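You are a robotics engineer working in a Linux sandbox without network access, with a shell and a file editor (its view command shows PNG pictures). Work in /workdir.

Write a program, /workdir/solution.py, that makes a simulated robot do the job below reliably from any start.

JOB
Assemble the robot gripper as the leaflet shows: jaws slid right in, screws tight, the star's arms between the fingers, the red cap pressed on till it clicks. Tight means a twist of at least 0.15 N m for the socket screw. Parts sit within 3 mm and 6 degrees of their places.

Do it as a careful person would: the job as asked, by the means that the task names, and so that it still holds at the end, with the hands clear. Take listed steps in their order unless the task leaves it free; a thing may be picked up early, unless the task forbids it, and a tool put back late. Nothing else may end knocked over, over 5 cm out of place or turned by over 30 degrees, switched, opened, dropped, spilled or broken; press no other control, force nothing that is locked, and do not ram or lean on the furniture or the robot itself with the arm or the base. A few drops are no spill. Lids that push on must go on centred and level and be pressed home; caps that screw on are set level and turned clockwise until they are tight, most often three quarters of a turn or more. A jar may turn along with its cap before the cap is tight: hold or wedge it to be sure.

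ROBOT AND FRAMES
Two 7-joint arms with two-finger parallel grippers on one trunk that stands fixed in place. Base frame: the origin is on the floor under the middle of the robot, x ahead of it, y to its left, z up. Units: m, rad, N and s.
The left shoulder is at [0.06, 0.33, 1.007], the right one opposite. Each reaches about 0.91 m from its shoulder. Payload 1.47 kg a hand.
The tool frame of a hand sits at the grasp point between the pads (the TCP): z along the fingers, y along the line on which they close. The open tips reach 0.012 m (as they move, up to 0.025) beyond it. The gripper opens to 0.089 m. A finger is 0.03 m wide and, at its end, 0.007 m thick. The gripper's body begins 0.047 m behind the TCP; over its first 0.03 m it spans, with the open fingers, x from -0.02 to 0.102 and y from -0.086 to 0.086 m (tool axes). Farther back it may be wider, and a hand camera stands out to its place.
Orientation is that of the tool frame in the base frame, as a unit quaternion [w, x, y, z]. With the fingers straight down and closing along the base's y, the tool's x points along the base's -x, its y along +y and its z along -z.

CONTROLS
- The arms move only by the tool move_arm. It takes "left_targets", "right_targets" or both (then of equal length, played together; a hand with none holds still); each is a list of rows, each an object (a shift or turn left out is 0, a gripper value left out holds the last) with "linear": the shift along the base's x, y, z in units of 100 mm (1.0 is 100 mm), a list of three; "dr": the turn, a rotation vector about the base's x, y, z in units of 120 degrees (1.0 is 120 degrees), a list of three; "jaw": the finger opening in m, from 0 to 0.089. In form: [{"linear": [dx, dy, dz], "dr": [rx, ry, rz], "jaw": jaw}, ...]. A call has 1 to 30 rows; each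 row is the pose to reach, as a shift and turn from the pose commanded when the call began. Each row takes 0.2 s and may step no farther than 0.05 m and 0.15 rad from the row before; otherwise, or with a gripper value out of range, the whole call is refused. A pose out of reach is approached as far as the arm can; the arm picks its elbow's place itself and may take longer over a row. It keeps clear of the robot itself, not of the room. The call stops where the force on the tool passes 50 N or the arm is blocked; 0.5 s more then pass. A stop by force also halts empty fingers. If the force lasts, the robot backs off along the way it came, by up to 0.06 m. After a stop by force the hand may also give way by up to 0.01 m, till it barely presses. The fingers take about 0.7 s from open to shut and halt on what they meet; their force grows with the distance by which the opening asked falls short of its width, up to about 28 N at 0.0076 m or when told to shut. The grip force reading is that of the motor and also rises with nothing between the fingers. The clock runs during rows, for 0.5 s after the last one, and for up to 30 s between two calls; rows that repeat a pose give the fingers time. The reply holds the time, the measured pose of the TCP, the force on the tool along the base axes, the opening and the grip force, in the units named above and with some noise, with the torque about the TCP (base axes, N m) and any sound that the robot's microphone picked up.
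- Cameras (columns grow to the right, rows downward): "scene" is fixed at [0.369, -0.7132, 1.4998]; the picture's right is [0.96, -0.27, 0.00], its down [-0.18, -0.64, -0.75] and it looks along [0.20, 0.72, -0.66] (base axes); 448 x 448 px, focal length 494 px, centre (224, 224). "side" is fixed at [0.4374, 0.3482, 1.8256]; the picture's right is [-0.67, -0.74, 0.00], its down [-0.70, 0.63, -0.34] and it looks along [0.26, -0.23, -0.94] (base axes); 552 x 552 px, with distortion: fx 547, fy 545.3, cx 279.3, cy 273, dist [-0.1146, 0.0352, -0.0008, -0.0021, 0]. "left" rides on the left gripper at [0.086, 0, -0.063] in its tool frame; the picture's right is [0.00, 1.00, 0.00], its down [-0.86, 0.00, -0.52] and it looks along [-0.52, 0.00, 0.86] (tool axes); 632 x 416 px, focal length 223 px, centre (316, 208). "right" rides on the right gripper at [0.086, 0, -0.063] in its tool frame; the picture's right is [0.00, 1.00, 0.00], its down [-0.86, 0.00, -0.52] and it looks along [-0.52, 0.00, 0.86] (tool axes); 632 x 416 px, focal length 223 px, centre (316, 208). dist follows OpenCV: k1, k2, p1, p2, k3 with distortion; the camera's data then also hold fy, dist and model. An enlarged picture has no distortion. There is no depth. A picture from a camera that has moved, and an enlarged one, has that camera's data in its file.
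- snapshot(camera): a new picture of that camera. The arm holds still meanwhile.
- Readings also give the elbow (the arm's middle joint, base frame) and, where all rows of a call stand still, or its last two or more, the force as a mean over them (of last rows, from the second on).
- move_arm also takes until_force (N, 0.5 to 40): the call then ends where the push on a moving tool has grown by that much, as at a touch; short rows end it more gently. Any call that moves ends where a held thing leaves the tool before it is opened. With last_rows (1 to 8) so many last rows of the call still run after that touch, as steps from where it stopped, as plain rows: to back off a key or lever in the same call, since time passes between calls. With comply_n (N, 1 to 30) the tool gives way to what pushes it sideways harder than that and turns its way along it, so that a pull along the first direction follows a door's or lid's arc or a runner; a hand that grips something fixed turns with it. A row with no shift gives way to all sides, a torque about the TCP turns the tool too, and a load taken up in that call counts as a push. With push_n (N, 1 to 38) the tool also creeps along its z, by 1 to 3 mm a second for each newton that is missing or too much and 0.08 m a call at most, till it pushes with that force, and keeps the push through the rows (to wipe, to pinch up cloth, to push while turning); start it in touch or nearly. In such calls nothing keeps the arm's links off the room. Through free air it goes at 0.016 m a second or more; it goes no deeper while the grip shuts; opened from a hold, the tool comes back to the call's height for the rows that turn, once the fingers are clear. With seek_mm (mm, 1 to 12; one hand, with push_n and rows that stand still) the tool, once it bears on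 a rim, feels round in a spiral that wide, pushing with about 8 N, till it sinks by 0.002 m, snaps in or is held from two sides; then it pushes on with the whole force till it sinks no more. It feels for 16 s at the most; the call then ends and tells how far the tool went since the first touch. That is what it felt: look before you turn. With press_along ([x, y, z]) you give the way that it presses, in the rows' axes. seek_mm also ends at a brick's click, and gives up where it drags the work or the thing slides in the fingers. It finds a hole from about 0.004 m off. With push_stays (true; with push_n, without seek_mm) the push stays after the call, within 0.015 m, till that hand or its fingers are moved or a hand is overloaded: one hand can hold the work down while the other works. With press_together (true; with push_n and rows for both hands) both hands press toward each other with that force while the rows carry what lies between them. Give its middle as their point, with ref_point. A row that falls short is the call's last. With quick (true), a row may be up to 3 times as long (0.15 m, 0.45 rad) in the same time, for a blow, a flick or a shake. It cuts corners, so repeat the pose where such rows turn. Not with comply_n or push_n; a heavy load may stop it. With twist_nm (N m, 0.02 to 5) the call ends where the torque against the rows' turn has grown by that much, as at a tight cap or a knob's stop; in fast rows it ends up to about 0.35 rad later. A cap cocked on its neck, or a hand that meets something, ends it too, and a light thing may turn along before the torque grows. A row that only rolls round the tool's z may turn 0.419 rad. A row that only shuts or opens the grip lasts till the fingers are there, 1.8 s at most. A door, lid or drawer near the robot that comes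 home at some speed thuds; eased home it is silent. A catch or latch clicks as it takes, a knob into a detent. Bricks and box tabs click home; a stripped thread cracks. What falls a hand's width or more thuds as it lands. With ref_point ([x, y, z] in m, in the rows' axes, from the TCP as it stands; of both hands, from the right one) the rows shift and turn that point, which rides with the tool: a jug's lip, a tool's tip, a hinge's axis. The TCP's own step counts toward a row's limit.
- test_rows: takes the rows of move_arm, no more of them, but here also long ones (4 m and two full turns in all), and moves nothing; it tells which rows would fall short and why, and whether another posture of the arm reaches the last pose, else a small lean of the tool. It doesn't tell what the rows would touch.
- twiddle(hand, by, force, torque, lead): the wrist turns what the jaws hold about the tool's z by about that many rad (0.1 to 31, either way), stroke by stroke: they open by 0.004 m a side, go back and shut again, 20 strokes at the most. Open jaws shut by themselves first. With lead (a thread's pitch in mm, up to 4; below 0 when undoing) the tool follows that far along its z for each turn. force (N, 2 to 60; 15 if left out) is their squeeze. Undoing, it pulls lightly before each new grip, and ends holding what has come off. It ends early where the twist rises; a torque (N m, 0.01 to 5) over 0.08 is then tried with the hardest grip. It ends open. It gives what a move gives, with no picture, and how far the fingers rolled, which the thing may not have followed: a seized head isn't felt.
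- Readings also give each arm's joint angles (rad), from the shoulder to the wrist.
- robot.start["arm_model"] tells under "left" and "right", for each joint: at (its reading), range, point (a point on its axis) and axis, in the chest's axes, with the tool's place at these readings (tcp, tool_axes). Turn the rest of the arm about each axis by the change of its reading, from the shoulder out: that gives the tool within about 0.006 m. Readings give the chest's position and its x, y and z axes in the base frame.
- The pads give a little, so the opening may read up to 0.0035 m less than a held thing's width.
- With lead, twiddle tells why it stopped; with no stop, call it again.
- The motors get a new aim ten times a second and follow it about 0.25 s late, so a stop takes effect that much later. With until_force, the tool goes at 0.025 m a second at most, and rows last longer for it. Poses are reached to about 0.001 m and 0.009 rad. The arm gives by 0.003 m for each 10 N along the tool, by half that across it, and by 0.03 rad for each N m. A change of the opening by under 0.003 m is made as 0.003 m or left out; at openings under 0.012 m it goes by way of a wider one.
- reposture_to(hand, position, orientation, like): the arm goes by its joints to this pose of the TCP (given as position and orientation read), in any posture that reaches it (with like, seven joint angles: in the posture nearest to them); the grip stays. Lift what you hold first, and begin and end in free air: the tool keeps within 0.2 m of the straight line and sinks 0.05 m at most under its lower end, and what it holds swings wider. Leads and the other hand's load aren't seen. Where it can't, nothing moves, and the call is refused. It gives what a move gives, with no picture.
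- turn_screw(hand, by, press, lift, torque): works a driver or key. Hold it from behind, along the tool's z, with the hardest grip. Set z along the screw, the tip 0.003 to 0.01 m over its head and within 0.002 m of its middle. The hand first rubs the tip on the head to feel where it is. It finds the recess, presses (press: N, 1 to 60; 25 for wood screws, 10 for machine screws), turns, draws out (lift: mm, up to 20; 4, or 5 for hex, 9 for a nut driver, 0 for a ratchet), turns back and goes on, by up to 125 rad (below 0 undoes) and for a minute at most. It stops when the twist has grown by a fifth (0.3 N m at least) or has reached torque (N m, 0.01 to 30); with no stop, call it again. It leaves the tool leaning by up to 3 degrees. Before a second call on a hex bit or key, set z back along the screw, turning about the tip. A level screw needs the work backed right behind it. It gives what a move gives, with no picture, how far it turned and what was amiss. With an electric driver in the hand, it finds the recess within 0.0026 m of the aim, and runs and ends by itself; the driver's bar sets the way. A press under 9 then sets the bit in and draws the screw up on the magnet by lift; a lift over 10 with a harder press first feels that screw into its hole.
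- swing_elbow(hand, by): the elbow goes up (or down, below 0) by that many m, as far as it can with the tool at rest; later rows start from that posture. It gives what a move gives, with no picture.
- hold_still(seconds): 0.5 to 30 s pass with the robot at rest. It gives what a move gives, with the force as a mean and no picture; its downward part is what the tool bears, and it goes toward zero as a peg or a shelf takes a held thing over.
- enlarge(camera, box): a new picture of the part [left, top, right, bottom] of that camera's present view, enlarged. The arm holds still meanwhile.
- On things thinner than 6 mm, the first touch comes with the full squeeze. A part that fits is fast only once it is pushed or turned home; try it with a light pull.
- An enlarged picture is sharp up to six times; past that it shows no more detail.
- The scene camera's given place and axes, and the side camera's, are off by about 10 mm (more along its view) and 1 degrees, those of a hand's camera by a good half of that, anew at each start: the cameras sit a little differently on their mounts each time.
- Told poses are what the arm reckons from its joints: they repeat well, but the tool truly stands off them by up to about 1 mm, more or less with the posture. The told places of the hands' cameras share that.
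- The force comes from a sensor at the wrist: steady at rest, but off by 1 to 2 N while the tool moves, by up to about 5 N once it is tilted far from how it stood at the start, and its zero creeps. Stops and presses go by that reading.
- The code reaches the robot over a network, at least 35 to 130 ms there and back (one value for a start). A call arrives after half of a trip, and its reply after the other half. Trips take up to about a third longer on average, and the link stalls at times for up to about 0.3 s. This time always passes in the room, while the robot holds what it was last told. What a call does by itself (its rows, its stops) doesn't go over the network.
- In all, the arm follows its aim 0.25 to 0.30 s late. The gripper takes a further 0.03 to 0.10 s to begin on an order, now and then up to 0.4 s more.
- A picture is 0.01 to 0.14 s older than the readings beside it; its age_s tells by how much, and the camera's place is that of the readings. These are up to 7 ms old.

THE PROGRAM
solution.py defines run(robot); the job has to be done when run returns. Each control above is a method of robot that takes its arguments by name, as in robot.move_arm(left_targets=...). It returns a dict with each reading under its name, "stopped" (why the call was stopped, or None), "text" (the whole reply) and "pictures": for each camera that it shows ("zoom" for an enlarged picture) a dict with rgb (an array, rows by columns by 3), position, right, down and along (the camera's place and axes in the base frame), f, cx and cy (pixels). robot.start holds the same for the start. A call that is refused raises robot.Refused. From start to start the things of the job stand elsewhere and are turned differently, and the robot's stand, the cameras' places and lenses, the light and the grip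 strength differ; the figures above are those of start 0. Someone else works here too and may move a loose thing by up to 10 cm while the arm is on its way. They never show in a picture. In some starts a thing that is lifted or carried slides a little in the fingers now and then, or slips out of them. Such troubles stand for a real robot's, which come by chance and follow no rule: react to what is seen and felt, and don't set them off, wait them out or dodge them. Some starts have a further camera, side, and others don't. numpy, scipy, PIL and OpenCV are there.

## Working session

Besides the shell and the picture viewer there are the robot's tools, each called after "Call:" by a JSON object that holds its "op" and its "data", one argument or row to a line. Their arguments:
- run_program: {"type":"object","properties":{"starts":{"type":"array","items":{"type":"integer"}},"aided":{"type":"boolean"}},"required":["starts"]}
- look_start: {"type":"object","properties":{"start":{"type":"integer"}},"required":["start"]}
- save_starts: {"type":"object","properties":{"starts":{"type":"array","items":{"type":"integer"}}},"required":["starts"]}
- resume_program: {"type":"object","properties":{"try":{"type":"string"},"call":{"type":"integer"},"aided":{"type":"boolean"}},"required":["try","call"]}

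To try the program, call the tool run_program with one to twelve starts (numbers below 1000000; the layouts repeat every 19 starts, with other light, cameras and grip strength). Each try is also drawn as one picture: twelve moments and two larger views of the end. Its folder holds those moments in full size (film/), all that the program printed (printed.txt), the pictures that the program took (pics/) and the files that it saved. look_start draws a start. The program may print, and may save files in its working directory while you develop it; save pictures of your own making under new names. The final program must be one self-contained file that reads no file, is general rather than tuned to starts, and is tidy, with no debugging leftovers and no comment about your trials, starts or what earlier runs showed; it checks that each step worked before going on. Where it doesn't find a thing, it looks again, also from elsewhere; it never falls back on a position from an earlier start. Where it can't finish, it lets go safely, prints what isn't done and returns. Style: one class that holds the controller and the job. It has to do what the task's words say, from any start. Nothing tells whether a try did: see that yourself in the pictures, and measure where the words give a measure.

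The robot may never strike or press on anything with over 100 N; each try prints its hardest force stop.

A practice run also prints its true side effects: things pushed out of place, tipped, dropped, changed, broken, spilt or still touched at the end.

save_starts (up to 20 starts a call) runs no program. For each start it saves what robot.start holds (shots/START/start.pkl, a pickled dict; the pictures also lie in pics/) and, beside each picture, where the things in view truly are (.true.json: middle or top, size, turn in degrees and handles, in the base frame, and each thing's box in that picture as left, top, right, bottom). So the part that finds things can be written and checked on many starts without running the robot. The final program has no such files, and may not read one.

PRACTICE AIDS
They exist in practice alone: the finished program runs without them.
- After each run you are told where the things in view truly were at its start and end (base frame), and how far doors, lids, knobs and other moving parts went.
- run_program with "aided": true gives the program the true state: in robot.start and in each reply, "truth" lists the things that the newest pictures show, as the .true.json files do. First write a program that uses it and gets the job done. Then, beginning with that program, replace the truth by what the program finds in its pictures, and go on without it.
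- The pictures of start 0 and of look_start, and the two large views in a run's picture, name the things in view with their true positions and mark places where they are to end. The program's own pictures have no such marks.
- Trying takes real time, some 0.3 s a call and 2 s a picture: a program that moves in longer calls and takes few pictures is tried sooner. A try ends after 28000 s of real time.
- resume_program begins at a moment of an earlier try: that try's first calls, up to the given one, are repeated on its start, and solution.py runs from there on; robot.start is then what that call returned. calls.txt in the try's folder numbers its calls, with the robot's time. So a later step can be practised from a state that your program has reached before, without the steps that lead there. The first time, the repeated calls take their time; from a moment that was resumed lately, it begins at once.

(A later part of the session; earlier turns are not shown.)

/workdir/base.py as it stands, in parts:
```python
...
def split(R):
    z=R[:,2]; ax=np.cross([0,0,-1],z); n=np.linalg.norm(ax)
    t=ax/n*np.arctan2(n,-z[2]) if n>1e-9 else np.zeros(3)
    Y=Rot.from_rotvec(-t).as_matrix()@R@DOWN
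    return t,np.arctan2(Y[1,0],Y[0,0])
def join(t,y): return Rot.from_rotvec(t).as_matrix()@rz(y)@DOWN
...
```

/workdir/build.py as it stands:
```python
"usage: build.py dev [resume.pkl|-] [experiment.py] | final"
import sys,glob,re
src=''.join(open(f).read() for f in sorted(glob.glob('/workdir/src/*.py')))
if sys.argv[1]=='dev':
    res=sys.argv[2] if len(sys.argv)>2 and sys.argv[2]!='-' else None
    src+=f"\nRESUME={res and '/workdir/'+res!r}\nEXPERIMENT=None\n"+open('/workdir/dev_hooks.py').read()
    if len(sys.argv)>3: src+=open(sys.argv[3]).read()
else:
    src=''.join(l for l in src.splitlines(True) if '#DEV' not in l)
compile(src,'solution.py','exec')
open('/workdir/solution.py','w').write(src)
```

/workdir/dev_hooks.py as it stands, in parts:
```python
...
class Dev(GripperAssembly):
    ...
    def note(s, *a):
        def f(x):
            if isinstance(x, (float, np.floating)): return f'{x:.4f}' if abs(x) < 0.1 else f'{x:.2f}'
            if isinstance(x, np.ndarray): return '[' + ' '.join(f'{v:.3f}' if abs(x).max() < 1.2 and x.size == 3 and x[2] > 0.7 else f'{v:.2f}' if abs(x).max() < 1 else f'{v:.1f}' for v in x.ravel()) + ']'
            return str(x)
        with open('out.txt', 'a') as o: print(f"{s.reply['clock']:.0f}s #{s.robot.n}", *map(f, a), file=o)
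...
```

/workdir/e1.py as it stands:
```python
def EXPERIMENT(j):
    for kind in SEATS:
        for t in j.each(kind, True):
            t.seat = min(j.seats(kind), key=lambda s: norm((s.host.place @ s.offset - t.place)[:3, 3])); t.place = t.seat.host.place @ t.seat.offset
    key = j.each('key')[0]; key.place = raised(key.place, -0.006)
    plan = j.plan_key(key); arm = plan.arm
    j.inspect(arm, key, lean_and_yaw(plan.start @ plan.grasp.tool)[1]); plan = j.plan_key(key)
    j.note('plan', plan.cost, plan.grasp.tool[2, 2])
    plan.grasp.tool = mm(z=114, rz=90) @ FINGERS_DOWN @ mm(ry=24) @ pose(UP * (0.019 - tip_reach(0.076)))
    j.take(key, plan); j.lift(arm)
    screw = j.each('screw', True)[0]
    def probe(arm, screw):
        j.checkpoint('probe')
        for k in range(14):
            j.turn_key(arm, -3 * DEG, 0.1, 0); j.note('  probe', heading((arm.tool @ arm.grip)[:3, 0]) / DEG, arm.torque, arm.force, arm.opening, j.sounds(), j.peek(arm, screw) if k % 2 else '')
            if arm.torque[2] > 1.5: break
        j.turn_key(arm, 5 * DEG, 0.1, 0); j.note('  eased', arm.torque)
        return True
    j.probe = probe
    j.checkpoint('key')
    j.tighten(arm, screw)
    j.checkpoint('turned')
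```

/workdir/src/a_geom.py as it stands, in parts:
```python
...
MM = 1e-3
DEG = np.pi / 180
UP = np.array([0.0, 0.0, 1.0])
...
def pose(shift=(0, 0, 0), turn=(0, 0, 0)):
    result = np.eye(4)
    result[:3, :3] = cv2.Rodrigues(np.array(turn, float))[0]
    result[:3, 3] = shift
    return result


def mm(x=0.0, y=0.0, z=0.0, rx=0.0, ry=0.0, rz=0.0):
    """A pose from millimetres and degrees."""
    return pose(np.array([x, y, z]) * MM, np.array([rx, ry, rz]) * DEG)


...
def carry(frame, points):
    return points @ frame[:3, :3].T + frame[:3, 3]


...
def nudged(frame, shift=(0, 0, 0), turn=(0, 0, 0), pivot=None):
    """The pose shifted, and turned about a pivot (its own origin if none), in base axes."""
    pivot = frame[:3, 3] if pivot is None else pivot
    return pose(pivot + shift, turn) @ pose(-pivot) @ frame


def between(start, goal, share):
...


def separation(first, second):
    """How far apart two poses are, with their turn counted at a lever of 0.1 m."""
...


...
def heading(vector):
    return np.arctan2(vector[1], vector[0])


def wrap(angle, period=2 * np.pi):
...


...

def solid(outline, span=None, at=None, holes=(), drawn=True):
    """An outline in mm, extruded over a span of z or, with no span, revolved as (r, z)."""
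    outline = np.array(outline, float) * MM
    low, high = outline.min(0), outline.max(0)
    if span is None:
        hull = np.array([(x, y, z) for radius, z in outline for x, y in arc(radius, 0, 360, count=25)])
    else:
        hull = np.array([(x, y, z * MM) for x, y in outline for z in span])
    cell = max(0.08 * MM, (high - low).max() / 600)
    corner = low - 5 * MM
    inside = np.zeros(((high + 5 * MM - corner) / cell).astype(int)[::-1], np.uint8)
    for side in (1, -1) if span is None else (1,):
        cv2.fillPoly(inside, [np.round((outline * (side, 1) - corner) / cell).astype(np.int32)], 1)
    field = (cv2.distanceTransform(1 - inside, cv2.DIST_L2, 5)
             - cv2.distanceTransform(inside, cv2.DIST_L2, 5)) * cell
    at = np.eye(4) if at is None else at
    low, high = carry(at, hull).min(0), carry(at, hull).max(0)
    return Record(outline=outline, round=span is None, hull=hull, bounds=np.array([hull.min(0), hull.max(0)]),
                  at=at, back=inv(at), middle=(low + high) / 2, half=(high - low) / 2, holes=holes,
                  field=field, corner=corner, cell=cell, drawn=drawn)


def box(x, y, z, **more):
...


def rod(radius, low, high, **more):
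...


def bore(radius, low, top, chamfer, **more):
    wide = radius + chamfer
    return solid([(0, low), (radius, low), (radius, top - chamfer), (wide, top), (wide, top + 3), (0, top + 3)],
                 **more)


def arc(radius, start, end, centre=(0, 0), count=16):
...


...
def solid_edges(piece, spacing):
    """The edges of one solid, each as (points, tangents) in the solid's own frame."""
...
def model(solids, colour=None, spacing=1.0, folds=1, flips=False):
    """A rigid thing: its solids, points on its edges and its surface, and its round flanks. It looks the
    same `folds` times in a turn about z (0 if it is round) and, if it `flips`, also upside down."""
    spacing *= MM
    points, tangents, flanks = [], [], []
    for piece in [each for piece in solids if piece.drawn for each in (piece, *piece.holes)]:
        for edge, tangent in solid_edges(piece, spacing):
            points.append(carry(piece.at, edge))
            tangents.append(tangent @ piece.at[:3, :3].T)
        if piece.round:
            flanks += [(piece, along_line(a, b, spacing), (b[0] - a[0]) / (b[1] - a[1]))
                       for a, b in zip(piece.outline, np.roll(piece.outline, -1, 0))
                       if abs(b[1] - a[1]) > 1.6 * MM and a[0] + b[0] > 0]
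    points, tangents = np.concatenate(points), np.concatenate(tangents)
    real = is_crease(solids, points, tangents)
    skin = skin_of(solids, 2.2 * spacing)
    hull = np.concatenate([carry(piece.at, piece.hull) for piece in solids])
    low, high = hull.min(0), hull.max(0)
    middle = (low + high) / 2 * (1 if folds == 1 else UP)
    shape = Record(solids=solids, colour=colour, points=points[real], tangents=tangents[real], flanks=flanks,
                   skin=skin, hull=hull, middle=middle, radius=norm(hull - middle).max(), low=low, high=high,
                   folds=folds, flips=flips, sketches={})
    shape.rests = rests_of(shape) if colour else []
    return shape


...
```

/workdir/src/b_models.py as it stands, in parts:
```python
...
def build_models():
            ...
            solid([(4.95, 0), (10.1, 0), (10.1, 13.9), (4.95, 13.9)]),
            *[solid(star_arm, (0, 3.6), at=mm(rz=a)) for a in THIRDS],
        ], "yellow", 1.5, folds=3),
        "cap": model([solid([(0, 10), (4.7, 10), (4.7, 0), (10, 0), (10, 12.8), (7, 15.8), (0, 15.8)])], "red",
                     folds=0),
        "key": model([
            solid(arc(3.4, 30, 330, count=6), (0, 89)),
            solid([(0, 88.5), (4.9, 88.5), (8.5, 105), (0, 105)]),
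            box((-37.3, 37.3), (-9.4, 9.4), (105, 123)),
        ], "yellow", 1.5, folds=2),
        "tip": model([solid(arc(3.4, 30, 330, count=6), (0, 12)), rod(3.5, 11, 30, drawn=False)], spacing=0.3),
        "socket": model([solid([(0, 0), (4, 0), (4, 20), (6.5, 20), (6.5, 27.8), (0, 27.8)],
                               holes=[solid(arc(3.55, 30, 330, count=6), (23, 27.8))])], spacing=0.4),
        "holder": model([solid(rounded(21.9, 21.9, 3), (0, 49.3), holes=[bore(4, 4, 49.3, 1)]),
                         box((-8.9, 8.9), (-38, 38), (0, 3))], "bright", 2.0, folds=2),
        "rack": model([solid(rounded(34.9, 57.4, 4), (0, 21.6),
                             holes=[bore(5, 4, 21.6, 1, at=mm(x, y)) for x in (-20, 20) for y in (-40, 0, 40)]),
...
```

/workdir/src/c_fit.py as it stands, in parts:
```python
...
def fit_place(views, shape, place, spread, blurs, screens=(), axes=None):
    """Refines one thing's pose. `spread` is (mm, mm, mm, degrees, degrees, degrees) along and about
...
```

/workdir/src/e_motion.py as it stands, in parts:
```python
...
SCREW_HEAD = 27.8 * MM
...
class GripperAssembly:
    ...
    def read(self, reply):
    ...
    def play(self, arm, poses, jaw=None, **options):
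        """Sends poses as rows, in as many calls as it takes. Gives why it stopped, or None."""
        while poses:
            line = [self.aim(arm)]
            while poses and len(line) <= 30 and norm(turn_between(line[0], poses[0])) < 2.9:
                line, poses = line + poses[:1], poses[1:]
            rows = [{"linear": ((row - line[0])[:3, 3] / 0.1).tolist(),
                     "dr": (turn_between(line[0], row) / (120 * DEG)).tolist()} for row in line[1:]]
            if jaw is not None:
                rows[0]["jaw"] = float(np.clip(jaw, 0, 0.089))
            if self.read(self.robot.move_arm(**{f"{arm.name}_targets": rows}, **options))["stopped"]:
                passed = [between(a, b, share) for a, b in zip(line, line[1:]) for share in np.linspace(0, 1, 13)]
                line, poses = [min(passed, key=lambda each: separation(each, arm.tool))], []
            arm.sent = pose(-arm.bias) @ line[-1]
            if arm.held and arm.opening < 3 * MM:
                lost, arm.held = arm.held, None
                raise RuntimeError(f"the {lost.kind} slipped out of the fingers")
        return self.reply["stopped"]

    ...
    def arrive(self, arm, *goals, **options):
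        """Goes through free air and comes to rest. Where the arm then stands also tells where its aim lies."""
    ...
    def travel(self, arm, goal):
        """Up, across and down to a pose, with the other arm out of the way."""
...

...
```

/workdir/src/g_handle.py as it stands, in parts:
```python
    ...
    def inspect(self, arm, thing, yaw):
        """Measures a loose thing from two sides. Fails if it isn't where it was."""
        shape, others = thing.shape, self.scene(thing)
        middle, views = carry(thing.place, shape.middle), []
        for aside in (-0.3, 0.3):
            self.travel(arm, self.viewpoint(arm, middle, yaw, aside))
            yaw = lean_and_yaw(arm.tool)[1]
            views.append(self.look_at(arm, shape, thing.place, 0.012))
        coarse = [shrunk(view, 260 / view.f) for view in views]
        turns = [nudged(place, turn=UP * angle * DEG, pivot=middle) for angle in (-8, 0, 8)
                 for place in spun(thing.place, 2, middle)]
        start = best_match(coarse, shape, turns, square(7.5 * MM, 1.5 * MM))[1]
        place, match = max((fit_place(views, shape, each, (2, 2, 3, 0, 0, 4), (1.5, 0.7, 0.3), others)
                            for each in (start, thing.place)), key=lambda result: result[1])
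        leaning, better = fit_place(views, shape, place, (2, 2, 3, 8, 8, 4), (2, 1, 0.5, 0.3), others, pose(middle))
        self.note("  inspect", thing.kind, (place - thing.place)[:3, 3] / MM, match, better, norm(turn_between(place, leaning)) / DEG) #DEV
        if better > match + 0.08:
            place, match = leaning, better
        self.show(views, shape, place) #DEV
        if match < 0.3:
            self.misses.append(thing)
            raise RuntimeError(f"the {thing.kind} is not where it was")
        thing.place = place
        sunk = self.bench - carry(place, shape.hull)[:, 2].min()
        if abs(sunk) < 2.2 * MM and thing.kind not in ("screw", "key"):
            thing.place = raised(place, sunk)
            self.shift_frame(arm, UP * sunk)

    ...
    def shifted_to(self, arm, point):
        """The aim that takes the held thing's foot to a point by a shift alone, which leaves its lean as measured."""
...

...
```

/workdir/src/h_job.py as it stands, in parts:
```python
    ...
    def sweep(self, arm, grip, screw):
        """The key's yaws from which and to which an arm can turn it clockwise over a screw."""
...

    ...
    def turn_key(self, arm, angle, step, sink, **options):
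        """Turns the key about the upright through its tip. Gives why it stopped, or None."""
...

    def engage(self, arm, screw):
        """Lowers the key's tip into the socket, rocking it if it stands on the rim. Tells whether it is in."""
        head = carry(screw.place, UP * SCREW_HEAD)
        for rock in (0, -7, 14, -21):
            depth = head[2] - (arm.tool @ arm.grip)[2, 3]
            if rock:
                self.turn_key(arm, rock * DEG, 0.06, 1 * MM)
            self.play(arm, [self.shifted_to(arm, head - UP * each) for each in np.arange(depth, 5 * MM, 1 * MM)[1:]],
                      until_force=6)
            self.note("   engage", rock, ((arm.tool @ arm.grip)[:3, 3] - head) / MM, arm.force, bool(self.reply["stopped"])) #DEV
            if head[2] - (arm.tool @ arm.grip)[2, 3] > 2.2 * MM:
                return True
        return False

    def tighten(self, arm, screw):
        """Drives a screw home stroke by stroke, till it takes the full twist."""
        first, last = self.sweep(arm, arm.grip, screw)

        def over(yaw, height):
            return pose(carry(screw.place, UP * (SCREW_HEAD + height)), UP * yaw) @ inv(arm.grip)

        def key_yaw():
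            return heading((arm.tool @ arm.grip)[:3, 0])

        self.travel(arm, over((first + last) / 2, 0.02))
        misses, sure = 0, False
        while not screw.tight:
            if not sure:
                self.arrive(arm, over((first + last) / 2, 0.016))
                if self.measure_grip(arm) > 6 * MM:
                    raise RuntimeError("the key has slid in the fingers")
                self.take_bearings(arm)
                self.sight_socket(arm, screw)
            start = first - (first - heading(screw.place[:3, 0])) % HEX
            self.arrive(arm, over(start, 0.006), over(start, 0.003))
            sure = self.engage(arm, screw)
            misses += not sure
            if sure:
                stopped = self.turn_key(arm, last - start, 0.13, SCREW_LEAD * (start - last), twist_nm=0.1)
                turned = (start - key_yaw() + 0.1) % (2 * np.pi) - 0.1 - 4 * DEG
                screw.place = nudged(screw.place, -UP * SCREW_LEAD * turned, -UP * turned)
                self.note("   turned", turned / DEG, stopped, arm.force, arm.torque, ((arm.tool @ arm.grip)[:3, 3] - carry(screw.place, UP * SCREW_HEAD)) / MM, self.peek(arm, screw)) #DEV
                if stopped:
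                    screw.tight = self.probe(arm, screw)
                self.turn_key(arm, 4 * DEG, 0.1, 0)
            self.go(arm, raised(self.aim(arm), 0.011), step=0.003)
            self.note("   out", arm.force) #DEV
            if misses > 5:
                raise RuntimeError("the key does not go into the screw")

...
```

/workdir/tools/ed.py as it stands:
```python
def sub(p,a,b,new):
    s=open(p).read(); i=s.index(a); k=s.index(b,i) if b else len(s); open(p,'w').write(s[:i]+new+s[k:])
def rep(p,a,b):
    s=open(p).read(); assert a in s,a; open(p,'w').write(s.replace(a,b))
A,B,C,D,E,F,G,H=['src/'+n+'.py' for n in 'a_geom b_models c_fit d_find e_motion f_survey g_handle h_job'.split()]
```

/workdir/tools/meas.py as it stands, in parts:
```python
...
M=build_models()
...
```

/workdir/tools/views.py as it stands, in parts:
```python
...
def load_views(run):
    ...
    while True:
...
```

View /workdir/v/a.png

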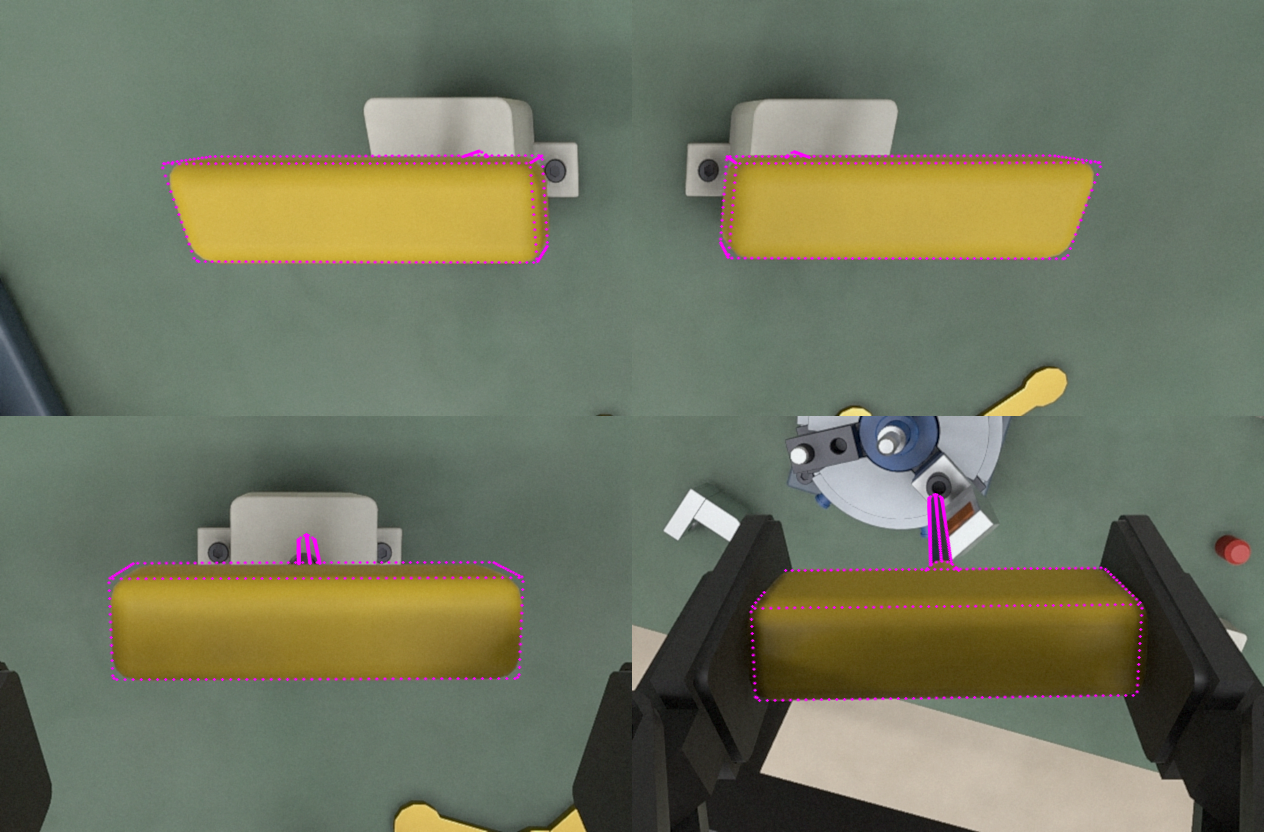

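```bash
cd /workdir && python3 - <<'X'
exec(open('tools/ed.py').read())
rep(A,'holes=(), drawn=True):','holes=(), drawn=True, smooth=False):')
rep(A,'cell=cell, drawn=drawn)','cell=cell, drawn=drawn, smooth=smooth)')
rep(A,'for edge, tangent in solid_edges(piece, spacing):','for edge, tangent in () if piece.smooth else solid_edges(piece, spacing):')
rep(A,'def bore(radius','''def soft_box(half, radius, at):
    """The solids of a box with rounded edges."""
    solids = []
    for axis in range(3):
        x, y, z = np.roll(half, -axis) - radius
        frame = at @ pose(turn=np.ones(3) * axis * 120 * DEG / np.sqrt(3))
        solids.append(box((-x, x), (-y, y), (-z - radius, z + radius), at=frame, drawn=False))
        solids += [rod(radius, -z, z, at=frame @ mm(u, v), smooth=True) for u in (-x, x) for v in (-y, y)]
    return solids


def bore(radius''')
rep(B,'            box((-37.3, 37.3), (-9.4, 9.4), (105, 123)),','            *soft_box((38, 10, 10), 4, mm(z=114)),')
rep(G,'if better > match + 0.08:\n            place, match = leaning','if match < 0.5 and better > match + 0.1:\n            place, match = leaning')
X
python3 - <<'E'
exec(open('tools/views.py').read())
V=load_views('014_start13'); W=load_views('011_start13')
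for r in (3,3.5,4,5):
    K=model(M['key'].solids[:2]+soft_box((38,10,10),r,mm(z=114)),spacing=1.5); o=[]
    H=[(M['holder'],t[1]) for t in V[0].things if t[0]=='holder']
    for vs in (V[:3],W[:3]):
        p,m=fit_place(vs,K,pose((0.665,-0.425,0.744),UP*np.pi/2),(2,2,3,0,0,3),(1.5,.7,.3),H); o+=[p[:3,3],round(m,2)]
    p,m=fit_place(V[3:],K,V[3].place,(2,2,3,1,1,3),(1.5,.7,.3)); print(r,o,p[:3,3],p[:3,2],m)
E
python3 build.py dev runs/010_start13/state_331.pkl e1.py
```

```text
3 [array([ 0.665 , -0.425 ,  0.7418]), np.float64(0.59), array([ 0.6654, -0.4245,  0.7436]), np.float64(0.37)] [ 0.54   -0.178   0.8763] [ 0.019  -0.0163  0.9997] 0.7966603240903409
3.5 [array([ 0.6651, -0.425 ,  0.7427]), np.float64(0.61), array([ 0.6653, -0.4246,  0.7438]), np.float64(0.45)] [ 0.5403 -0.1778  0.8772] [ 0.02   -0.016   0.9997] 0.8052178922535337
4 [array([ 0.6651, -0.4249,  0.7433]), np.float64(0.64), array([ 0.6653, -0.4247,  0.744 ]), np.float64(0.54)] [ 0.5407 -0.1777  0.8782] [ 0.0214 -0.0154  0.9997] 0.7930445558489413
5 [array([ 0.6652, -0.425 ,  0.7442]), np.float64(0.64), array([ 0.6653, -0.4248,  0.7444]), np.float64(0.61)] [ 0.5409 -0.1778  0.881 ] [ 0.0323 -0.0096  0.9994] 0.7429475125785217
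```

```bash
cd /workdir && sed -i 's/soft_box((38, 10, 10), 4, /soft_box((38, 10, 10), 4.8, /' src/b_models.py && python3 build.py dev runs/010_start13/state_331.pkl e1.py
```

```text
(no output)
```

Call:
{"op": "resume_program", "data": {
  "try": "010_start13",
  "call": 331,
  "aided": true
}}

```text
start 13: the program ran to its end; ended at 678 s after 59 calls; force stops 0; side effects: gripper key is still touched; picture: runs/015_start13/film.png
truly, at the start (base frame, m): bronze guide sleeve middle [0.485, -0.026, 0.752], turned -166.0 degrees; piston middle [0.64, 0.213, 0.796], turned -175.0 degrees; blue chip cover middle [0.697, -0.29, 0.748], turned -131.0 degrees; black base jaw middle [0.561, -0.039, 0.755], turned -2.0 degrees; dowel pin middle [0.522, -0.462, 0.751], turned -138.0 degrees; aluminium finger middle [0.492, 0.039, 0.771], turned -16.0 degrees; black base jaw middle [0.398, 0.008, 0.755], turned 99.0 degrees; dowel pin middle [0.524, -0.38, 0.751], turned 117.0 degrees; aluminium finger middle [0.644, 0.116, 0.771], turned 153.0 degrees; black base jaw middle [0.457, 0.166, 0.755], turned -156.0 degrees; dowel pin middle [0.344, -0.442, 0.751], turned 99.0 degrees; aluminium finger middle [0.539, 0.178, 0.771], turned -33.0 degrees; brass pusher star middle [0.53, -0.522, 0.747], turned -77.0 degrees; socket screw middle [0.465, -0.355, 0.758], turned -90.0 degrees; socket screw middle [0.465, -0.395, 0.758], turned -90.0 degrees; socket screw middle [0.465, -0.435, 0.758], turned -90.0 degrees
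truly, at the end (base frame, m): bronze guide sleeve middle [0.56, -0.15, 0.792], turned 169.0 degrees; piston middle [0.559, -0.149, 0.835], turned -153.0 degrees; blue chip cover middle [0.559, -0.149, 0.832], turned -137.0 degrees; black base jaw middle [0.601, -0.15, 0.821], turned 0.0 degrees; aluminium finger middle [0.607, -0.15, 0.868], turned 0.0 degrees; black base jaw middle [0.54, -0.115, 0.821], turned 120.0 degrees; dowel pin middle [0.533, -0.103, 0.836], turned 146.0 degrees; aluminium finger middle [0.438, -0.036, 0.752], turned -18.0 degrees; black base jaw middle [0.541, -0.183, 0.821], turned -121.0 degrees; aluminium finger middle [0.538, -0.188, 0.868], turned -124.0 degrees; brass pusher star middle [0.53, -0.522, 0.747], turned -77.0 degrees; socket screw middle [0.543, -0.179, 0.849], turned 116.0 degrees; socket screw middle [0.596, -0.15, 0.85], turned -82.0 degrees; socket screw middle [0.465, -0.435, 0.758], turned -90.0 degrees; red retaining cap middle [0.539, -0.426, 0.748], turned -72.0 degrees; tee handle hex key middle [0.558, -0.166, 0.936], turned 142.0 degrees
```

```bash
cd /workdir; sed 's/; the commanded pose.*got//; s/(right hand): the force on the tool changed by as much as was asked/F/' runs/015_start13/out.txt | cut -c1-330
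```

```text
604s #336   inspect key [0.10 0.04 0.33] 0.65 0.69 1.61
604s #336 plan 4.61 -1.00
609s #339   before [-0.22 -0.01 0.26 -0.03 0.00 0.07] 0.62
614s #341   closed 0.0762 0.0760 [0.00 0.00 0.20] [-0.21 -0.21 -0.84 -0.04 0.13 0.21]
616s #343 CHECK key 03:10:51
621s #346   grip [0.37 -0.08 -0.10 -0.04 0.27 -0.03] 0.69 0.69 0.0762
621s #347   bearings [-0.28 -0.48 0.01] 0.76 [-0.2 1.2 -2.3]
621s #348   socket [-0.40 0.00 -0.17] 0.56 [-0.3 -0.5 0.0 0.0 0.0 31.3] 0.59 31.24 truth [0.543, -0.179, 0.85] yaw -30.0 tilt 0 [0.836, 0.864]
628s #350    engage 0 [0.42 0.52 -0.64] [0.10 -0.30 0.10] True
631s #352    engage -7 [0.0 -0.1 -1.1] [-1.5 -0.3 5.7] False
634s #354    engage 14 [-0.3 0.3 -3.8] [-0.80 0.20 0.70] False
641s #357    turned 218.90 None [0.7 -1.1 -0.4] [-0.02 -0.02 0.00] [-0.4 0.1 -4.2] truth [0.543, -0.179, 0.849] yaw 116.0 tilt 0 [0.836, 0.863]truth [0.541, -0.183, 0.821] yaw -121.0 tilt 0 [0.806, 0.837]
644s #359    out [0.10 -0.30 -0.60]
652s #361   astray [-1.4 -3.8 3.3 -1.5 1.2 -0.3] [-6.4 -8.4 6.6] [-0.8 1.2 1.7 1.5 -0.7 1.8 -1.6]
655s #363    engage 0 [0.7 2.2 -4.0] [-4.6 -6.2 7.4] False
663s #366    turned 228.13 stopped in row 11 (right hand): the torque grew by the amount asked; the commanded pose is now the measured one [0.70 -0.10 -0.50] [0.06 0.11 -0.04] [-2.9 11.5 -6.9] truth [0.543, -0.179, 0.849] yaw 116.0 tilt 0 [0.836, 0.863]truth [0.541, -0.183, 0.821] yaw -121.0 tilt 0 [0.806, 0.837]
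663s #366 CHECK probe 03:11:44
664s #367   probe -3.05 [0.02 0.12 -0.04] [1.1 0.0 -0.6] 0.0789  
665s #369   probe -5.70 [0.07 0.03 -0.01] [0.20 -0.40 -0.40] 0.0789  truth [0.543, -0.179, 0.849] yaw 116.0 tilt 0 [0.836, 0.863]truth [0.541, -0.183, 0.821] yaw -121.0 tilt 0 [0.806, 0.837]
666s #370   probe -9.12 [0.06 0.05 -0.01] [0.30 -0.30 -0.60] 0.0789  
666s #372   probe -12.09 [0.05 0.04 -0.01] [0.10 -0.20 -0.60] 0.0789  truth [0.543, -0.179, 0.849] yaw 116.0 tilt 0 [0.836, 0.863]truth [0.541, -0.183, 0.821] yaw -121.0 tilt 0 [0.806, 0.837]
667s #373   probe -15.12 [0.08 0.01 0.00] [0.00 -0.40 -0.60] 0.0789  
668s #375   probe -17.92 [0.08 0.04 -0.02] [0.30 -0.50 -0.40] 0.0789  truth [0.543, -0.179, 0.849] yaw 116.0 tilt 0 [0.836, 0.863]truth [0.541, -0.183, 0.821] yaw -121.0 tilt 0 [0.806, 0.837]
669s #376   probe -20.95 [0.08 0.04 -0.01] [0.20 -0.40 -0.60] 0.0789  
670s #378   probe -23.90 [0.09 0.03 -0.02] [0.20 -0.50 -0.40] 0.0789  truth [0.543, -0.179, 0.849] yaw 116.0 tilt 0 [0.836, 0.863]truth [0.541, -0.183, 0.821] yaw -121.0 tilt 0 [0.806, 0.837]
671s #379   probe -27.12 [0.06 0.04 -0.02] [0.20 -0.30 -0.80] 0.0789  
672s #381   probe -30.05 [0.06 0.04 -0.03] [0.10 -0.40 -0.70] 0.0789  truth [0.543, -0.179, 0.849] yaw 116.0 tilt 0 [0.836, 0.863]truth [0.541, -0.183, 0.821] yaw -121.0 tilt 0 [0.806, 0.837]
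673s #382   probe -33.04 [0.05 0.03 -0.01] [0.10 -0.20 -0.60] 0.0789  
674s #384   probe -35.84 [0.06 0.03 -0.02] [0.20 -0.30 -0.50] 0.0789  truth [0.543, -0.179, 0.849] yaw 116.0 tilt 0 [0.836, 0.863]truth [0.541, -0.183, 0.821] yaw -121.0 tilt 0 [0.806, 0.837]
674s #385   probe -39.25 [0.08 0.03 -0.02] [0.10 -0.50 -0.60] 0.0789  
675s #387   probe -41.93 [0.08 0.03 -0.03] [0.10 -0.50 -0.70] 0.0789  truth [0.543, -0.179, 0.849] yaw 116.0 tilt 0 [0.836, 0.863]truth [0.541, -0.183, 0.821] yaw -121.0 tilt 0 [0.806, 0.837]
676s #388   eased [0.06 0.04 -0.02]
678s #390    out [0.20 -0.30 -0.70]
678s #390 CHECK turned 03:11:58
```

```bash
cd /workdir && cat > tools/rep.py <<'E'
import sys,re
run,a,b=sys.argv[1],int(sys.argv[2]),int(sys.argv[3]); hand=sys.argv[4] if len(sys.argv)>4 else 'right'; other='left' if hand=='right' else 'right'
for l in open(f'/workdir/runs/{run}/replies.txt'):
    n=int(l.split()[1])
    if a<=n<=b: print(' '.join(x.replace(hand+'_','') for x in l.strip().split(' | ') if not x.startswith((other,'chest',hand+'_gripper_force',hand+'_mean',hand+'_elbow'))).replace('orientation','q').replace('position','p').replace('joint angles','j').replace('gripper_width','w').replace(" joints allow a turn about the tool's z of",' allow'))
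E
python3 tools/rep.py 015_start13 345 361
```

```text
## 345 move_arm {'targets': 3} clock: 621.2 p: [0.5443, -0.18, 0.9929] q: [-0.033, 0.967, 0.147, 0.207] ft_force: [0.3, 0.3, -0.3] torque: [-0.04, 0.09, 0.01] w: 0.0762 j: [-0.197, -0.18, 0.483, 2.292, 0.161, 0.59, -0.12] right allow: [3.84, -2.967]
## 349 move_arm {'targets': 18} clock: 626.1 p: [0.5432, -0.18, 0.9792] q: [-0.183, 0.483, 0.85, 0.099] ft_force: [0.3, -0.4, -0.3] torque: [0.04, 0.04, 0.01] w: 0.0762 j: [-0.208, 0.253, 0.382, 1.73, 0.3, 1.351, -2.03] right allow: [5.061, -1.047]
## 350 move_arm {'targets': 7, 'until_force': 6} clock: 628.2 p: [0.5441, -0.1798, 0.9758] q: [-0.183, 0.482, 0.851, 0.103] ft_force: [0.1, -0.3, 0.1] torque: [-0.03, 0.08, 0.02] w: 0.0762 j: [-0.257, 0.26, 0.436, 1.738, 0.291, 1.333, -2.028] right allow: [5.061, -1.047] stopped in row 7 (right hand): the force on the tool changed by as much as was asked; the commanded pose now lies on the row's line, as far along as the tool got
## 351 move_arm {'targets': 3} clock: 629.5 p: [0.5438, -0.1798, 0.9755] q: [-0.174, 0.533, 0.821, 0.112] ft_force: [-0.7, 0.0, 1.1] torque: [0.02, 0.18, 0.03] w: 0.0762 j: [-0.258, 0.216, 0.426, 1.799, 0.328, 1.274, -1.946] right allow: [5.061, -1.047]
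## 352 move_arm {'targets': 4, 'until_force': 6} clock: 630.9 p: [0.5437, -0.1797, 0.9753] q: [-0.175, 0.532, 0.821, 0.111] ft_force: [-1.5, -0.3, 5.7] torque: [0.01, 0.25, 0.02] w: 0.0762 j: [-0.258, 0.218, 0.426, 1.798, 0.326, 1.274, -1.944] right allow: [5.061, -1.047]
## 353 move_arm {'targets': 5} clock: 632.5 p: [0.5435, -0.1796, 0.9716] q: [-0.188, 0.427, 0.88, 0.089] ft_force: [-0.6, -0.4, 3.4] torque: [-0.02, 0.09, 0.0] w: 0.0762 j: [-0.246, 0.304, 0.445, 1.689, 0.244, 1.382, -2.114] right allow: [5.236, -1.745]
## 354 move_arm {'targets': 3, 'until_force': 6} clock: 633.7 p: [0.5436, -0.1796, 0.9726] q: [-0.189, 0.427, 0.88, 0.089] ft_force: [-0.8, 0.2, 0.7] torque: [0.05, 0.16, 0.01] w: 0.0762 j: [-0.246, 0.304, 0.445, 1.684, 0.244, 1.388, -2.112] right allow: [5.236, -1.745]
## 355 move_arm {'targets': 22, 'twist_nm': 0.1} clock: 638.8 p: [0.5443, -0.1803, 0.9719] q: [0.063, 0.934, -0.291, 0.199] ft_force: [0.6, -1.3, 0.2] torque: [-0.08, -0.02, 0.03] w: 0.0762 j: [-0.487, -0.035, 0.904, 2.14, -0.447, 0.85, 1.293] right allow: [1.745, -4.363]
## 356 move_arm {'targets': 9, 'twist_nm': 0.1} clock: 641.2 p: [0.5439, -0.18, 0.9715] q: [-0.163, -0.617, 0.759, -0.132] ft_force: [0.7, -1.1, -0.4] torque: [-0.02, -0.02, 0.0] w: 0.0762 j: [-0.195, 0.433, 0.812, 1.595, -0.592, 1.588, 2.489] right allow: [0.524, -5.934]
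## 358 move_arm {'targets': 1} clock: 642.1 p: [0.5437, -0.1796, 0.9709] q: [-0.158, -0.645, 0.735, -0.139] ft_force: [0.0, -1.5, 0.2] torque: [-0.07, 0.05, 0.0] w: 0.0762 j: [-0.211, 0.41, 0.824, 1.632, -0.604, 1.552, 2.429] right allow: [0.698, -5.76]
## 359 move_arm {'targets': 4} clock: 643.5 p: [0.5437, -0.1796, 0.9824] q: [-0.156, -0.645, 0.735, -0.139] ft_force: [0.1, -0.3, -0.6] torque: [0.05, 0.02, -0.01] w: 0.0762 j: [-0.239, 0.412, 0.866, 1.611, -0.611, 1.583, 2.426] right allow: [0.698, -5.76]
## 360 move_arm {'targets': 21} clock: 648.3 p: [0.5436, -0.1797, 0.9819] q: [-0.068, 0.86, 0.497, -0.095] ft_force: [0.4, -0.3, -0.5] torque: [0.05, 0.06, -0.01] w: 0.0762 j: [-0.719, 0.803, 1.445, 1.552, -0.621, 1.649, -0.297] right allow: [3.665, -2.967]
## 361 move_arm {'targets': 14} clock: 651.8 p: [0.5421, -0.1837, 0.982] q: [-0.202, 0.323, 0.923, 0.051] ft_force: [-6.4, -8.4, 6.6] torque: [-0.92, 0.71, -0.09] w: 0.0779 j: [-0.77, 1.154, 1.691, 1.482, -0.742, 1.794, -1.625] right allow: [5.236, -1.571]
```

```bash
cd /workdir && python3 - <<'X'
exec(open('tools/ed.py').read())
sub(E,'            if self.read(self.robot.move_arm','            arm.sent = pose(-arm.bias) @ line','''            stopped = self.read(self.robot.move_arm(**{f"{arm.name}_targets": rows}, **options))["stopped"]
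            if stopped:
                passed = [between(a, b, share) for a, b in zip(line, line[1:]) for share in np.linspace(0, 1, 13)]
                reached = min(passed, key=lambda each: separation(each, arm.tool))
                line, poses = [reached if "row's line" in stopped else arm.tool], []
''')
sub(H,'    def engage','    def tighten','''    def engage(self, arm, screw):
        """Lowers the key's tip into the socket, rubbing it round if it stands on the rim. Tells whether it is in."""
        head = carry(screw.place, UP * SCREW_HEAD)
        depth = -3 * MM
        for radius in (0, 0.6 * MM, 1.2 * MM):
            spots = [head + (x, y, -depth - 1 * MM) for x, y in arc(radius, 0, 400, count=11 if radius else 1)]
            poses = [nudged(self.shifted_to(arm, spot), turn=UP * 0.14 * np.sin(k * np.pi / 2), pivot=spot)
                     for k, spot in enumerate(spots)]
            poses += [self.shifted_to(arm, head - UP * each) for each in np.arange(depth + 1 * MM, 5 * MM, 1 * MM)]
            self.play(arm, poses, until_force=7)
            depth = head[2] - (arm.tool @ arm.grip)[2, 3]
            self.note("   engage", radius, ((arm.tool @ arm.grip)[:3, 3] - head) / MM, arm.force, bool(self.reply["stopped"])) #DEV
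            if depth > 2.2 * MM:
                return True
        return False

''')
rep(H,'''        def key_yaw():
            return heading((arm.tool @ arm.grip)[:3, 0])

        self.travel(arm, over((first + last) / 2, 0.02))''','''        def key_yaw():
            return middle + wrap(heading((arm.tool @ arm.grip)[:3, 0]) - middle)

        def swing_to(yaw, height):
            count = int(abs(yaw - key_yaw()) / 0.13) + 1
            self.arrive(arm, *[over(each, max(height, 0.006)) for each in np.linspace(key_yaw(), yaw, count + 1)[1:]],
                        over(yaw, height))

        self.travel(arm, over(middle, 0.02))''')
rep(H,'''        first, last = self.sweep(arm, arm.grip, screw)
''','''        first, last = self.sweep(arm, arm.grip, screw)
        middle = (first + last) / 2
''')
rep(H,'self.arrive(arm, over((first + last) / 2, 0.016))','swing_to(middle, 0.02)')
rep(H,'self.arrive(arm, over(start, 0.006), over(start, 0.003))','swing_to(start, 0.003)')
rep(H,'turned = (start - key_yaw() + 0.1) % (2 * np.pi) - 0.1 - 4 * DEG','turned = start - key_yaw() - 7 * DEG')
rep(H,'self.turn_key(arm, 4 * DEG, 0.1, 0)','self.turn_key(arm, 7 * DEG, 0.13, 0)')
X
python3 build.py dev runs/010_start13/state_331.pkl e1.py
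cat > tools/out.sh <<'E'
sed 's/; the commanded pose[a-z ,'"'"']*//; s/(right hand): the force on the tool changed by as much as was asked/F/; s/truth //g' /workdir/runs/$1/out.txt | cut -c1-260
E
chmod +x tools/out.sh
```

```text
(no output)
```

Call:
{"op": "resume_program", "data": {
  "try": "010_start13",
  "call": 331,
  "aided": true
}}

```text
start 13: the program ran to its end; ended at 907 s after 129 calls; force stops 0; side effects: gripper key is still touched; picture: runs/016_start13/film.png
truly, at the start (base frame, m): bronze guide sleeve middle [0.485, -0.026, 0.752], turned -166.0 degrees; piston middle [0.64, 0.213, 0.796], turned -175.0 degrees; blue chip cover middle [0.697, -0.29, 0.748], turned -131.0 degrees; black base jaw middle [0.561, -0.039, 0.755], turned -2.0 degrees; dowel pin middle [0.522, -0.462, 0.751], turned -138.0 degrees; aluminium finger middle [0.492, 0.039, 0.771], turned -16.0 degrees; black base jaw middle [0.398, 0.008, 0.755], turned 99.0 degrees; dowel pin middle [0.524, -0.38, 0.751], turned 117.0 degrees; aluminium finger middle [0.644, 0.116, 0.771], turned 153.0 degrees; black base jaw middle [0.457, 0.166, 0.755], turned -156.0 degrees; dowel pin middle [0.344, -0.442, 0.751], turned 99.0 degrees; aluminium finger middle [0.539, 0.178, 0.771], turned -33.0 degrees; brass pusher star middle [0.53, -0.522, 0.747], turned -77.0 degrees; socket screw middle [0.465, -0.355, 0.758], turned -90.0 degrees; socket screw middle [0.465, -0.395, 0.758], turned -90.0 degrees; socket screw middle [0.465, -0.435, 0.758], turned -90.0 degrees
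truly, at the end (base frame, m): bronze guide sleeve middle [0.56, -0.15, 0.792], turned 169.0 degrees; piston middle [0.56, -0.15, 0.835], turned -154.0 degrees; blue chip cover middle [0.56, -0.15, 0.832], turned -139.0 degrees; black base jaw middle [0.599, -0.15, 0.821], turned 0.0 degrees; aluminium finger middle [0.604, -0.149, 0.868], turned 0.0 degrees; black base jaw middle [0.541, -0.116, 0.821], turned 120.0 degrees; dowel pin middle [0.534, -0.104, 0.836], turned 146.0 degrees; aluminium finger middle [0.438, -0.036, 0.752], turned -18.0 degrees; black base jaw middle [0.537, -0.19, 0.821], turned -121.0 degrees; aluminium finger middle [0.533, -0.194, 0.868], turned -120.0 degrees; brass pusher star middle [0.53, -0.522, 0.747], turned -77.0 degrees; socket screw middle [0.539, -0.185, 0.849], turned 125.0 degrees; socket screw middle [0.594, -0.15, 0.85], turned -82.0 degrees; socket screw middle [0.465, -0.435, 0.758], turned -90.0 degrees; red retaining cap middle [0.539, -0.426, 0.748], turned -72.0 degrees; tee handle hex key middle [0.548, -0.178, 0.922], turned 173.0 degrees
```

```bash
cd /workdir; tools/out.sh 016_start13 | tail -n +6
```

```text
622s #346   grip [-1.5 0.1 -0.9 -0.0 -1.3 -0.1] 0.68 0.68 0.0762
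622s #347   bearings [-0.27 -0.50 0.04] 0.77 [-0.2 1.2 -2.3]
622s #348   socket [0.21 -0.19 0.10] 0.27 [-0.3 -0.5 0.0 0.0 0.0 -2.2] 0.54 57.72 [0.543, -0.179, 0.85] yaw -30.0 tilt 0 [0.836, 0.864]
629s #350    engage 0 [0.1 0.9 -2.2] [0.2 1.8 2.4] False
635s #353    turned 189.71 None [3.2 -3.6 0.3] [-0.31 -0.27 0.02] [3.1 -3.8 -3.6] [0.54, -0.182, 0.85] yaw -79.0 tilt 1 [0.836, 0.864][0.538, -0.187, 0.822] yaw -121.0 tilt 1 [0.806, 0.838]
638s #355    out [0.10 -0.20 -0.70]
655s #359    engage 0 [-0.2 0.0 3.4] [0.200 -0.100 0.800] True
659s #360    engage 0.0006 [1.0 -0.4 3.6] [0.0 0.2 1.3] True
663s #361    engage 0.0012 [1.2 0.4 3.4] [0.40 0.10 0.60] True
665s #362    out [0.30 -0.30 -0.60]
674s #365   grip [-1.5 0.3 -0.7 -0.1 -1.1 -0.1] 0.64 0.64 0.0762
674s #366   bearings [-0.28 0.12 0.16] 0.74 [-0.5 0.7 -2.3]
674s #367   socket [-0.05 -0.40 -0.03] 0.28 [-0.0 0.6 0.0 0.0 0.0 43.0] 0.49 30.97 [0.543, -0.179, 0.85] yaw -95.0 tilt 0 [0.836, 0.864]
684s #370    engage 0 [-0.2 -0.3 -3.5] [0.20 -0.20 -0.50] False
692s #373    turned 222.51 None [0.10 -0.30 -0.50] [0.09 0.07 -0.03] [-1.4 -0.2 -3.8] [0.542, -0.18, 0.85] yaw -94.0 tilt 0 [0.836, 0.864][0.54, -0.184, 0.821] yaw -120.0 tilt 0 [0.806, 0.837]
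694s #375    out [0.00 -0.70 -0.60]
712s #379    engage 0 [-0.4 -0.5 -4.0] [0.40 -0.30 -0.60] False
720s #382    turned 240.21 None [0.20 -0.60 -0.30] [0.00 0.08 -0.03] [-1.6 -1.1 -3.6] [0.542, -0.18, 0.85] yaw -94.0 tilt 0 [0.836, 0.864][0.54, -0.184, 0.821] yaw -120.0 tilt 0 [0.806, 0.837]
723s #384    out [0.00 -0.40 -0.80]
741s #388    engage 0 [-0.4 0.0 -4.2] [0.20 -0.20 -0.40] False
749s #391    turned 240.15 None [1.2 -3.9 1.4] [-0.27 -0.09 -0.02] [-1.5 -3.2 -3.6] [0.54, -0.182, 0.85] yaw -139.0 tilt 1 [0.836, 0.864][0.538, -0.186, 0.822] yaw -120.0 tilt 1 [0.806, 0.838]
751s #393    out [0.00 -0.50 -0.80]
769s #397    engage 0 [-0.6 0.0 -4.0] [-0.40 -0.40 0.20] False
778s #400    turned 239.92 None [2.2 -3.3 0.2] [-0.19 -0.20 0.00] [0.3 -3.3 -3.8] [0.54, -0.183, 0.85] yaw 165.0 tilt 1 [0.836, 0.864][0.538, -0.187, 0.822] yaw -121.0 tilt 1 [0.806, 0.838]
780s #402    out [0.2 -1.8 -1.3]
799s #406    engage 0 [-0.3 -0.2 -4.6] [0.20 -0.40 -0.50] False
807s #409    turned 239.38 None [0.7 -2.1 -0.5] [-0.05 -0.09 0.02] [-0.1 -1.3 -4.5] [0.542, -0.18, 0.85] yaw 166.0 tilt 1 [0.836, 0.864][0.539, -0.185, 0.822] yaw -120.0 tilt 1 [0.806, 0.837]
810s #411    out [-0.10 -0.60 -0.70]
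828s #415    engage 0 [-0.1 0.0 -4.3] [-0.10 -0.40 -0.30] False
836s #418    turned 240.26 None [0.6 -1.9 0.5] [-0.09 -0.04 0.00] [0.4 -1.0 -4.0] [0.542, -0.179, 0.85] yaw 164.0 tilt 0 [0.836, 0.863][0.54, -0.184, 0.822] yaw -120.0 tilt 0 [0.806, 0.837]
838s #420    out [-0.10 -0.70 -0.60]
856s #424    engage 0 [-0.4 0.6 -3.8] [-0.40 -0.40 0.50] False
864s #427    turned 240.15 None [7.3 -2.4 0.9] [-0.13 -0.79 0.07] [6.9 -1.6 -2.7] [0.539, -0.184, 0.85] yaw 154.0 tilt 2 [0.836, 0.864][0.537, -0.189, 0.822] yaw -122.0 tilt 1 [0.806, 0.838]
867s #429    out [2.3 -3.4 -2.3]
885s #433    engage 0 [0.0 -0.4 -4.0] [0.00 -0.50 -0.50] False
892s #436    turned 198.37 stopped in row 7 (right hand): the torque grew by the amount asked[0.50 0.50 -0.90] [0.00 -0.14 0.05] [7.6 5.0 -1.1] [0.539, -0.186, 0.85] yaw 124.0 tilt 1 [0.836, 0.864][0.537, -0.19, 0.822] yaw -122.0 tilt 1 [0.806, 0.838]
892s #436 CHECK probe 03:18:09
893s #437   probe 20.23 [0.19 -0.12 0.06] [0.60 0.50 -0.50] 0.0762  
894s #439   probe 17.43 [0.20 -0.27 0.07] [2.2 0.4 -0.1] 0.0762  [0.539, -0.186, 0.85] yaw 124.0 tilt 1 [0.836, 0.864][0.537, -0.19, 0.822] yaw -122.0 tilt 1 [0.806, 0.838]
895s #440   probe 14.36 [0.26 -0.40 0.08] [3.2 0.8 -0.7] 0.0762  
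895s #442   probe 11.45 [0.19 -0.39 0.08] [3.0 0.6 0.0] 0.0762  [0.539, -0.186, 0.85] yaw 124.0 tilt 1 [0.836, 0.864][0.537, -0.19, 0.822] yaw -122.0 tilt 1 [0.806, 0.838]
896s #443   probe 8.50 [0.22 -0.39 0.07] [3.3 0.5 0.0] 0.0762  
897s #445   probe 5.05 [0.10 0.08 0.02] [-0.9 -1.3 1.0] 0.0762  [0.539, -0.186, 0.849] yaw 124.0 tilt 0 [0.836, 0.863][0.537, -0.19, 0.821] yaw -122.0 tilt 0 [0.806, 0.837]
898s #446   probe 2.42 [0.08 -0.01 0.02] [0.00 -0.70 0.00] 0.0762  
899s #448   probe -0.95 [0.09 -0.02 0.03] [-0.30 -0.70 -0.60] 0.0762  [0.539, -0.186, 0.849] yaw 124.0 tilt 0 [0.836, 0.863][0.537, -0.19, 0.821] yaw -122.0 tilt 0 [0.806, 0.837]
900s #449   probe -3.69 [0.11 -0.04 0.03] [0.00 -0.40 0.30] 0.0762  
901s #451   probe -6.66 [0.06 -0.01 0.00] [0.00 -0.50 -0.20] 0.0762  [0.539, -0.186, 0.849] yaw 124.0 tilt 0 [0.836, 0.863][0.537, -0.19, 0.821] yaw -122.0 tilt 0 [0.806, 0.837]
902s #452   probe -9.89 [0.06 -0.05 0.03] [-0.2 -1.0 -0.1] 0.0762  
902s #454   probe -12.85 [0.07 -0.16 0.03] [1.0 -1.1 -0.6] 0.0762  [0.539, -0.185, 0.849] yaw 124.0 tilt 0 [0.836, 0.863][0.537, -0.19, 0.822] yaw -122.0 tilt 0 [0.806, 0.837]
903s #455   probe -15.78 [0.09 -0.14 0.02] [1.3 -0.8 0.4] 0.0762  
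904s #457   probe -18.78 [-0.02 -0.28 0.05] [2.1 -2.2 -0.4] 0.0762  [0.539, -0.185, 0.85] yaw 125.0 tilt 1 [0.836, 0.864][0.537, -0.19, 0.822] yaw -122.0 tilt 1 [0.806, 0.838]
905s #458   eased [0.02 -0.09 0.02]
907s #460    out [-0.20 -0.80 -0.80]
907s #460 CHECK turned 03:18:34
```

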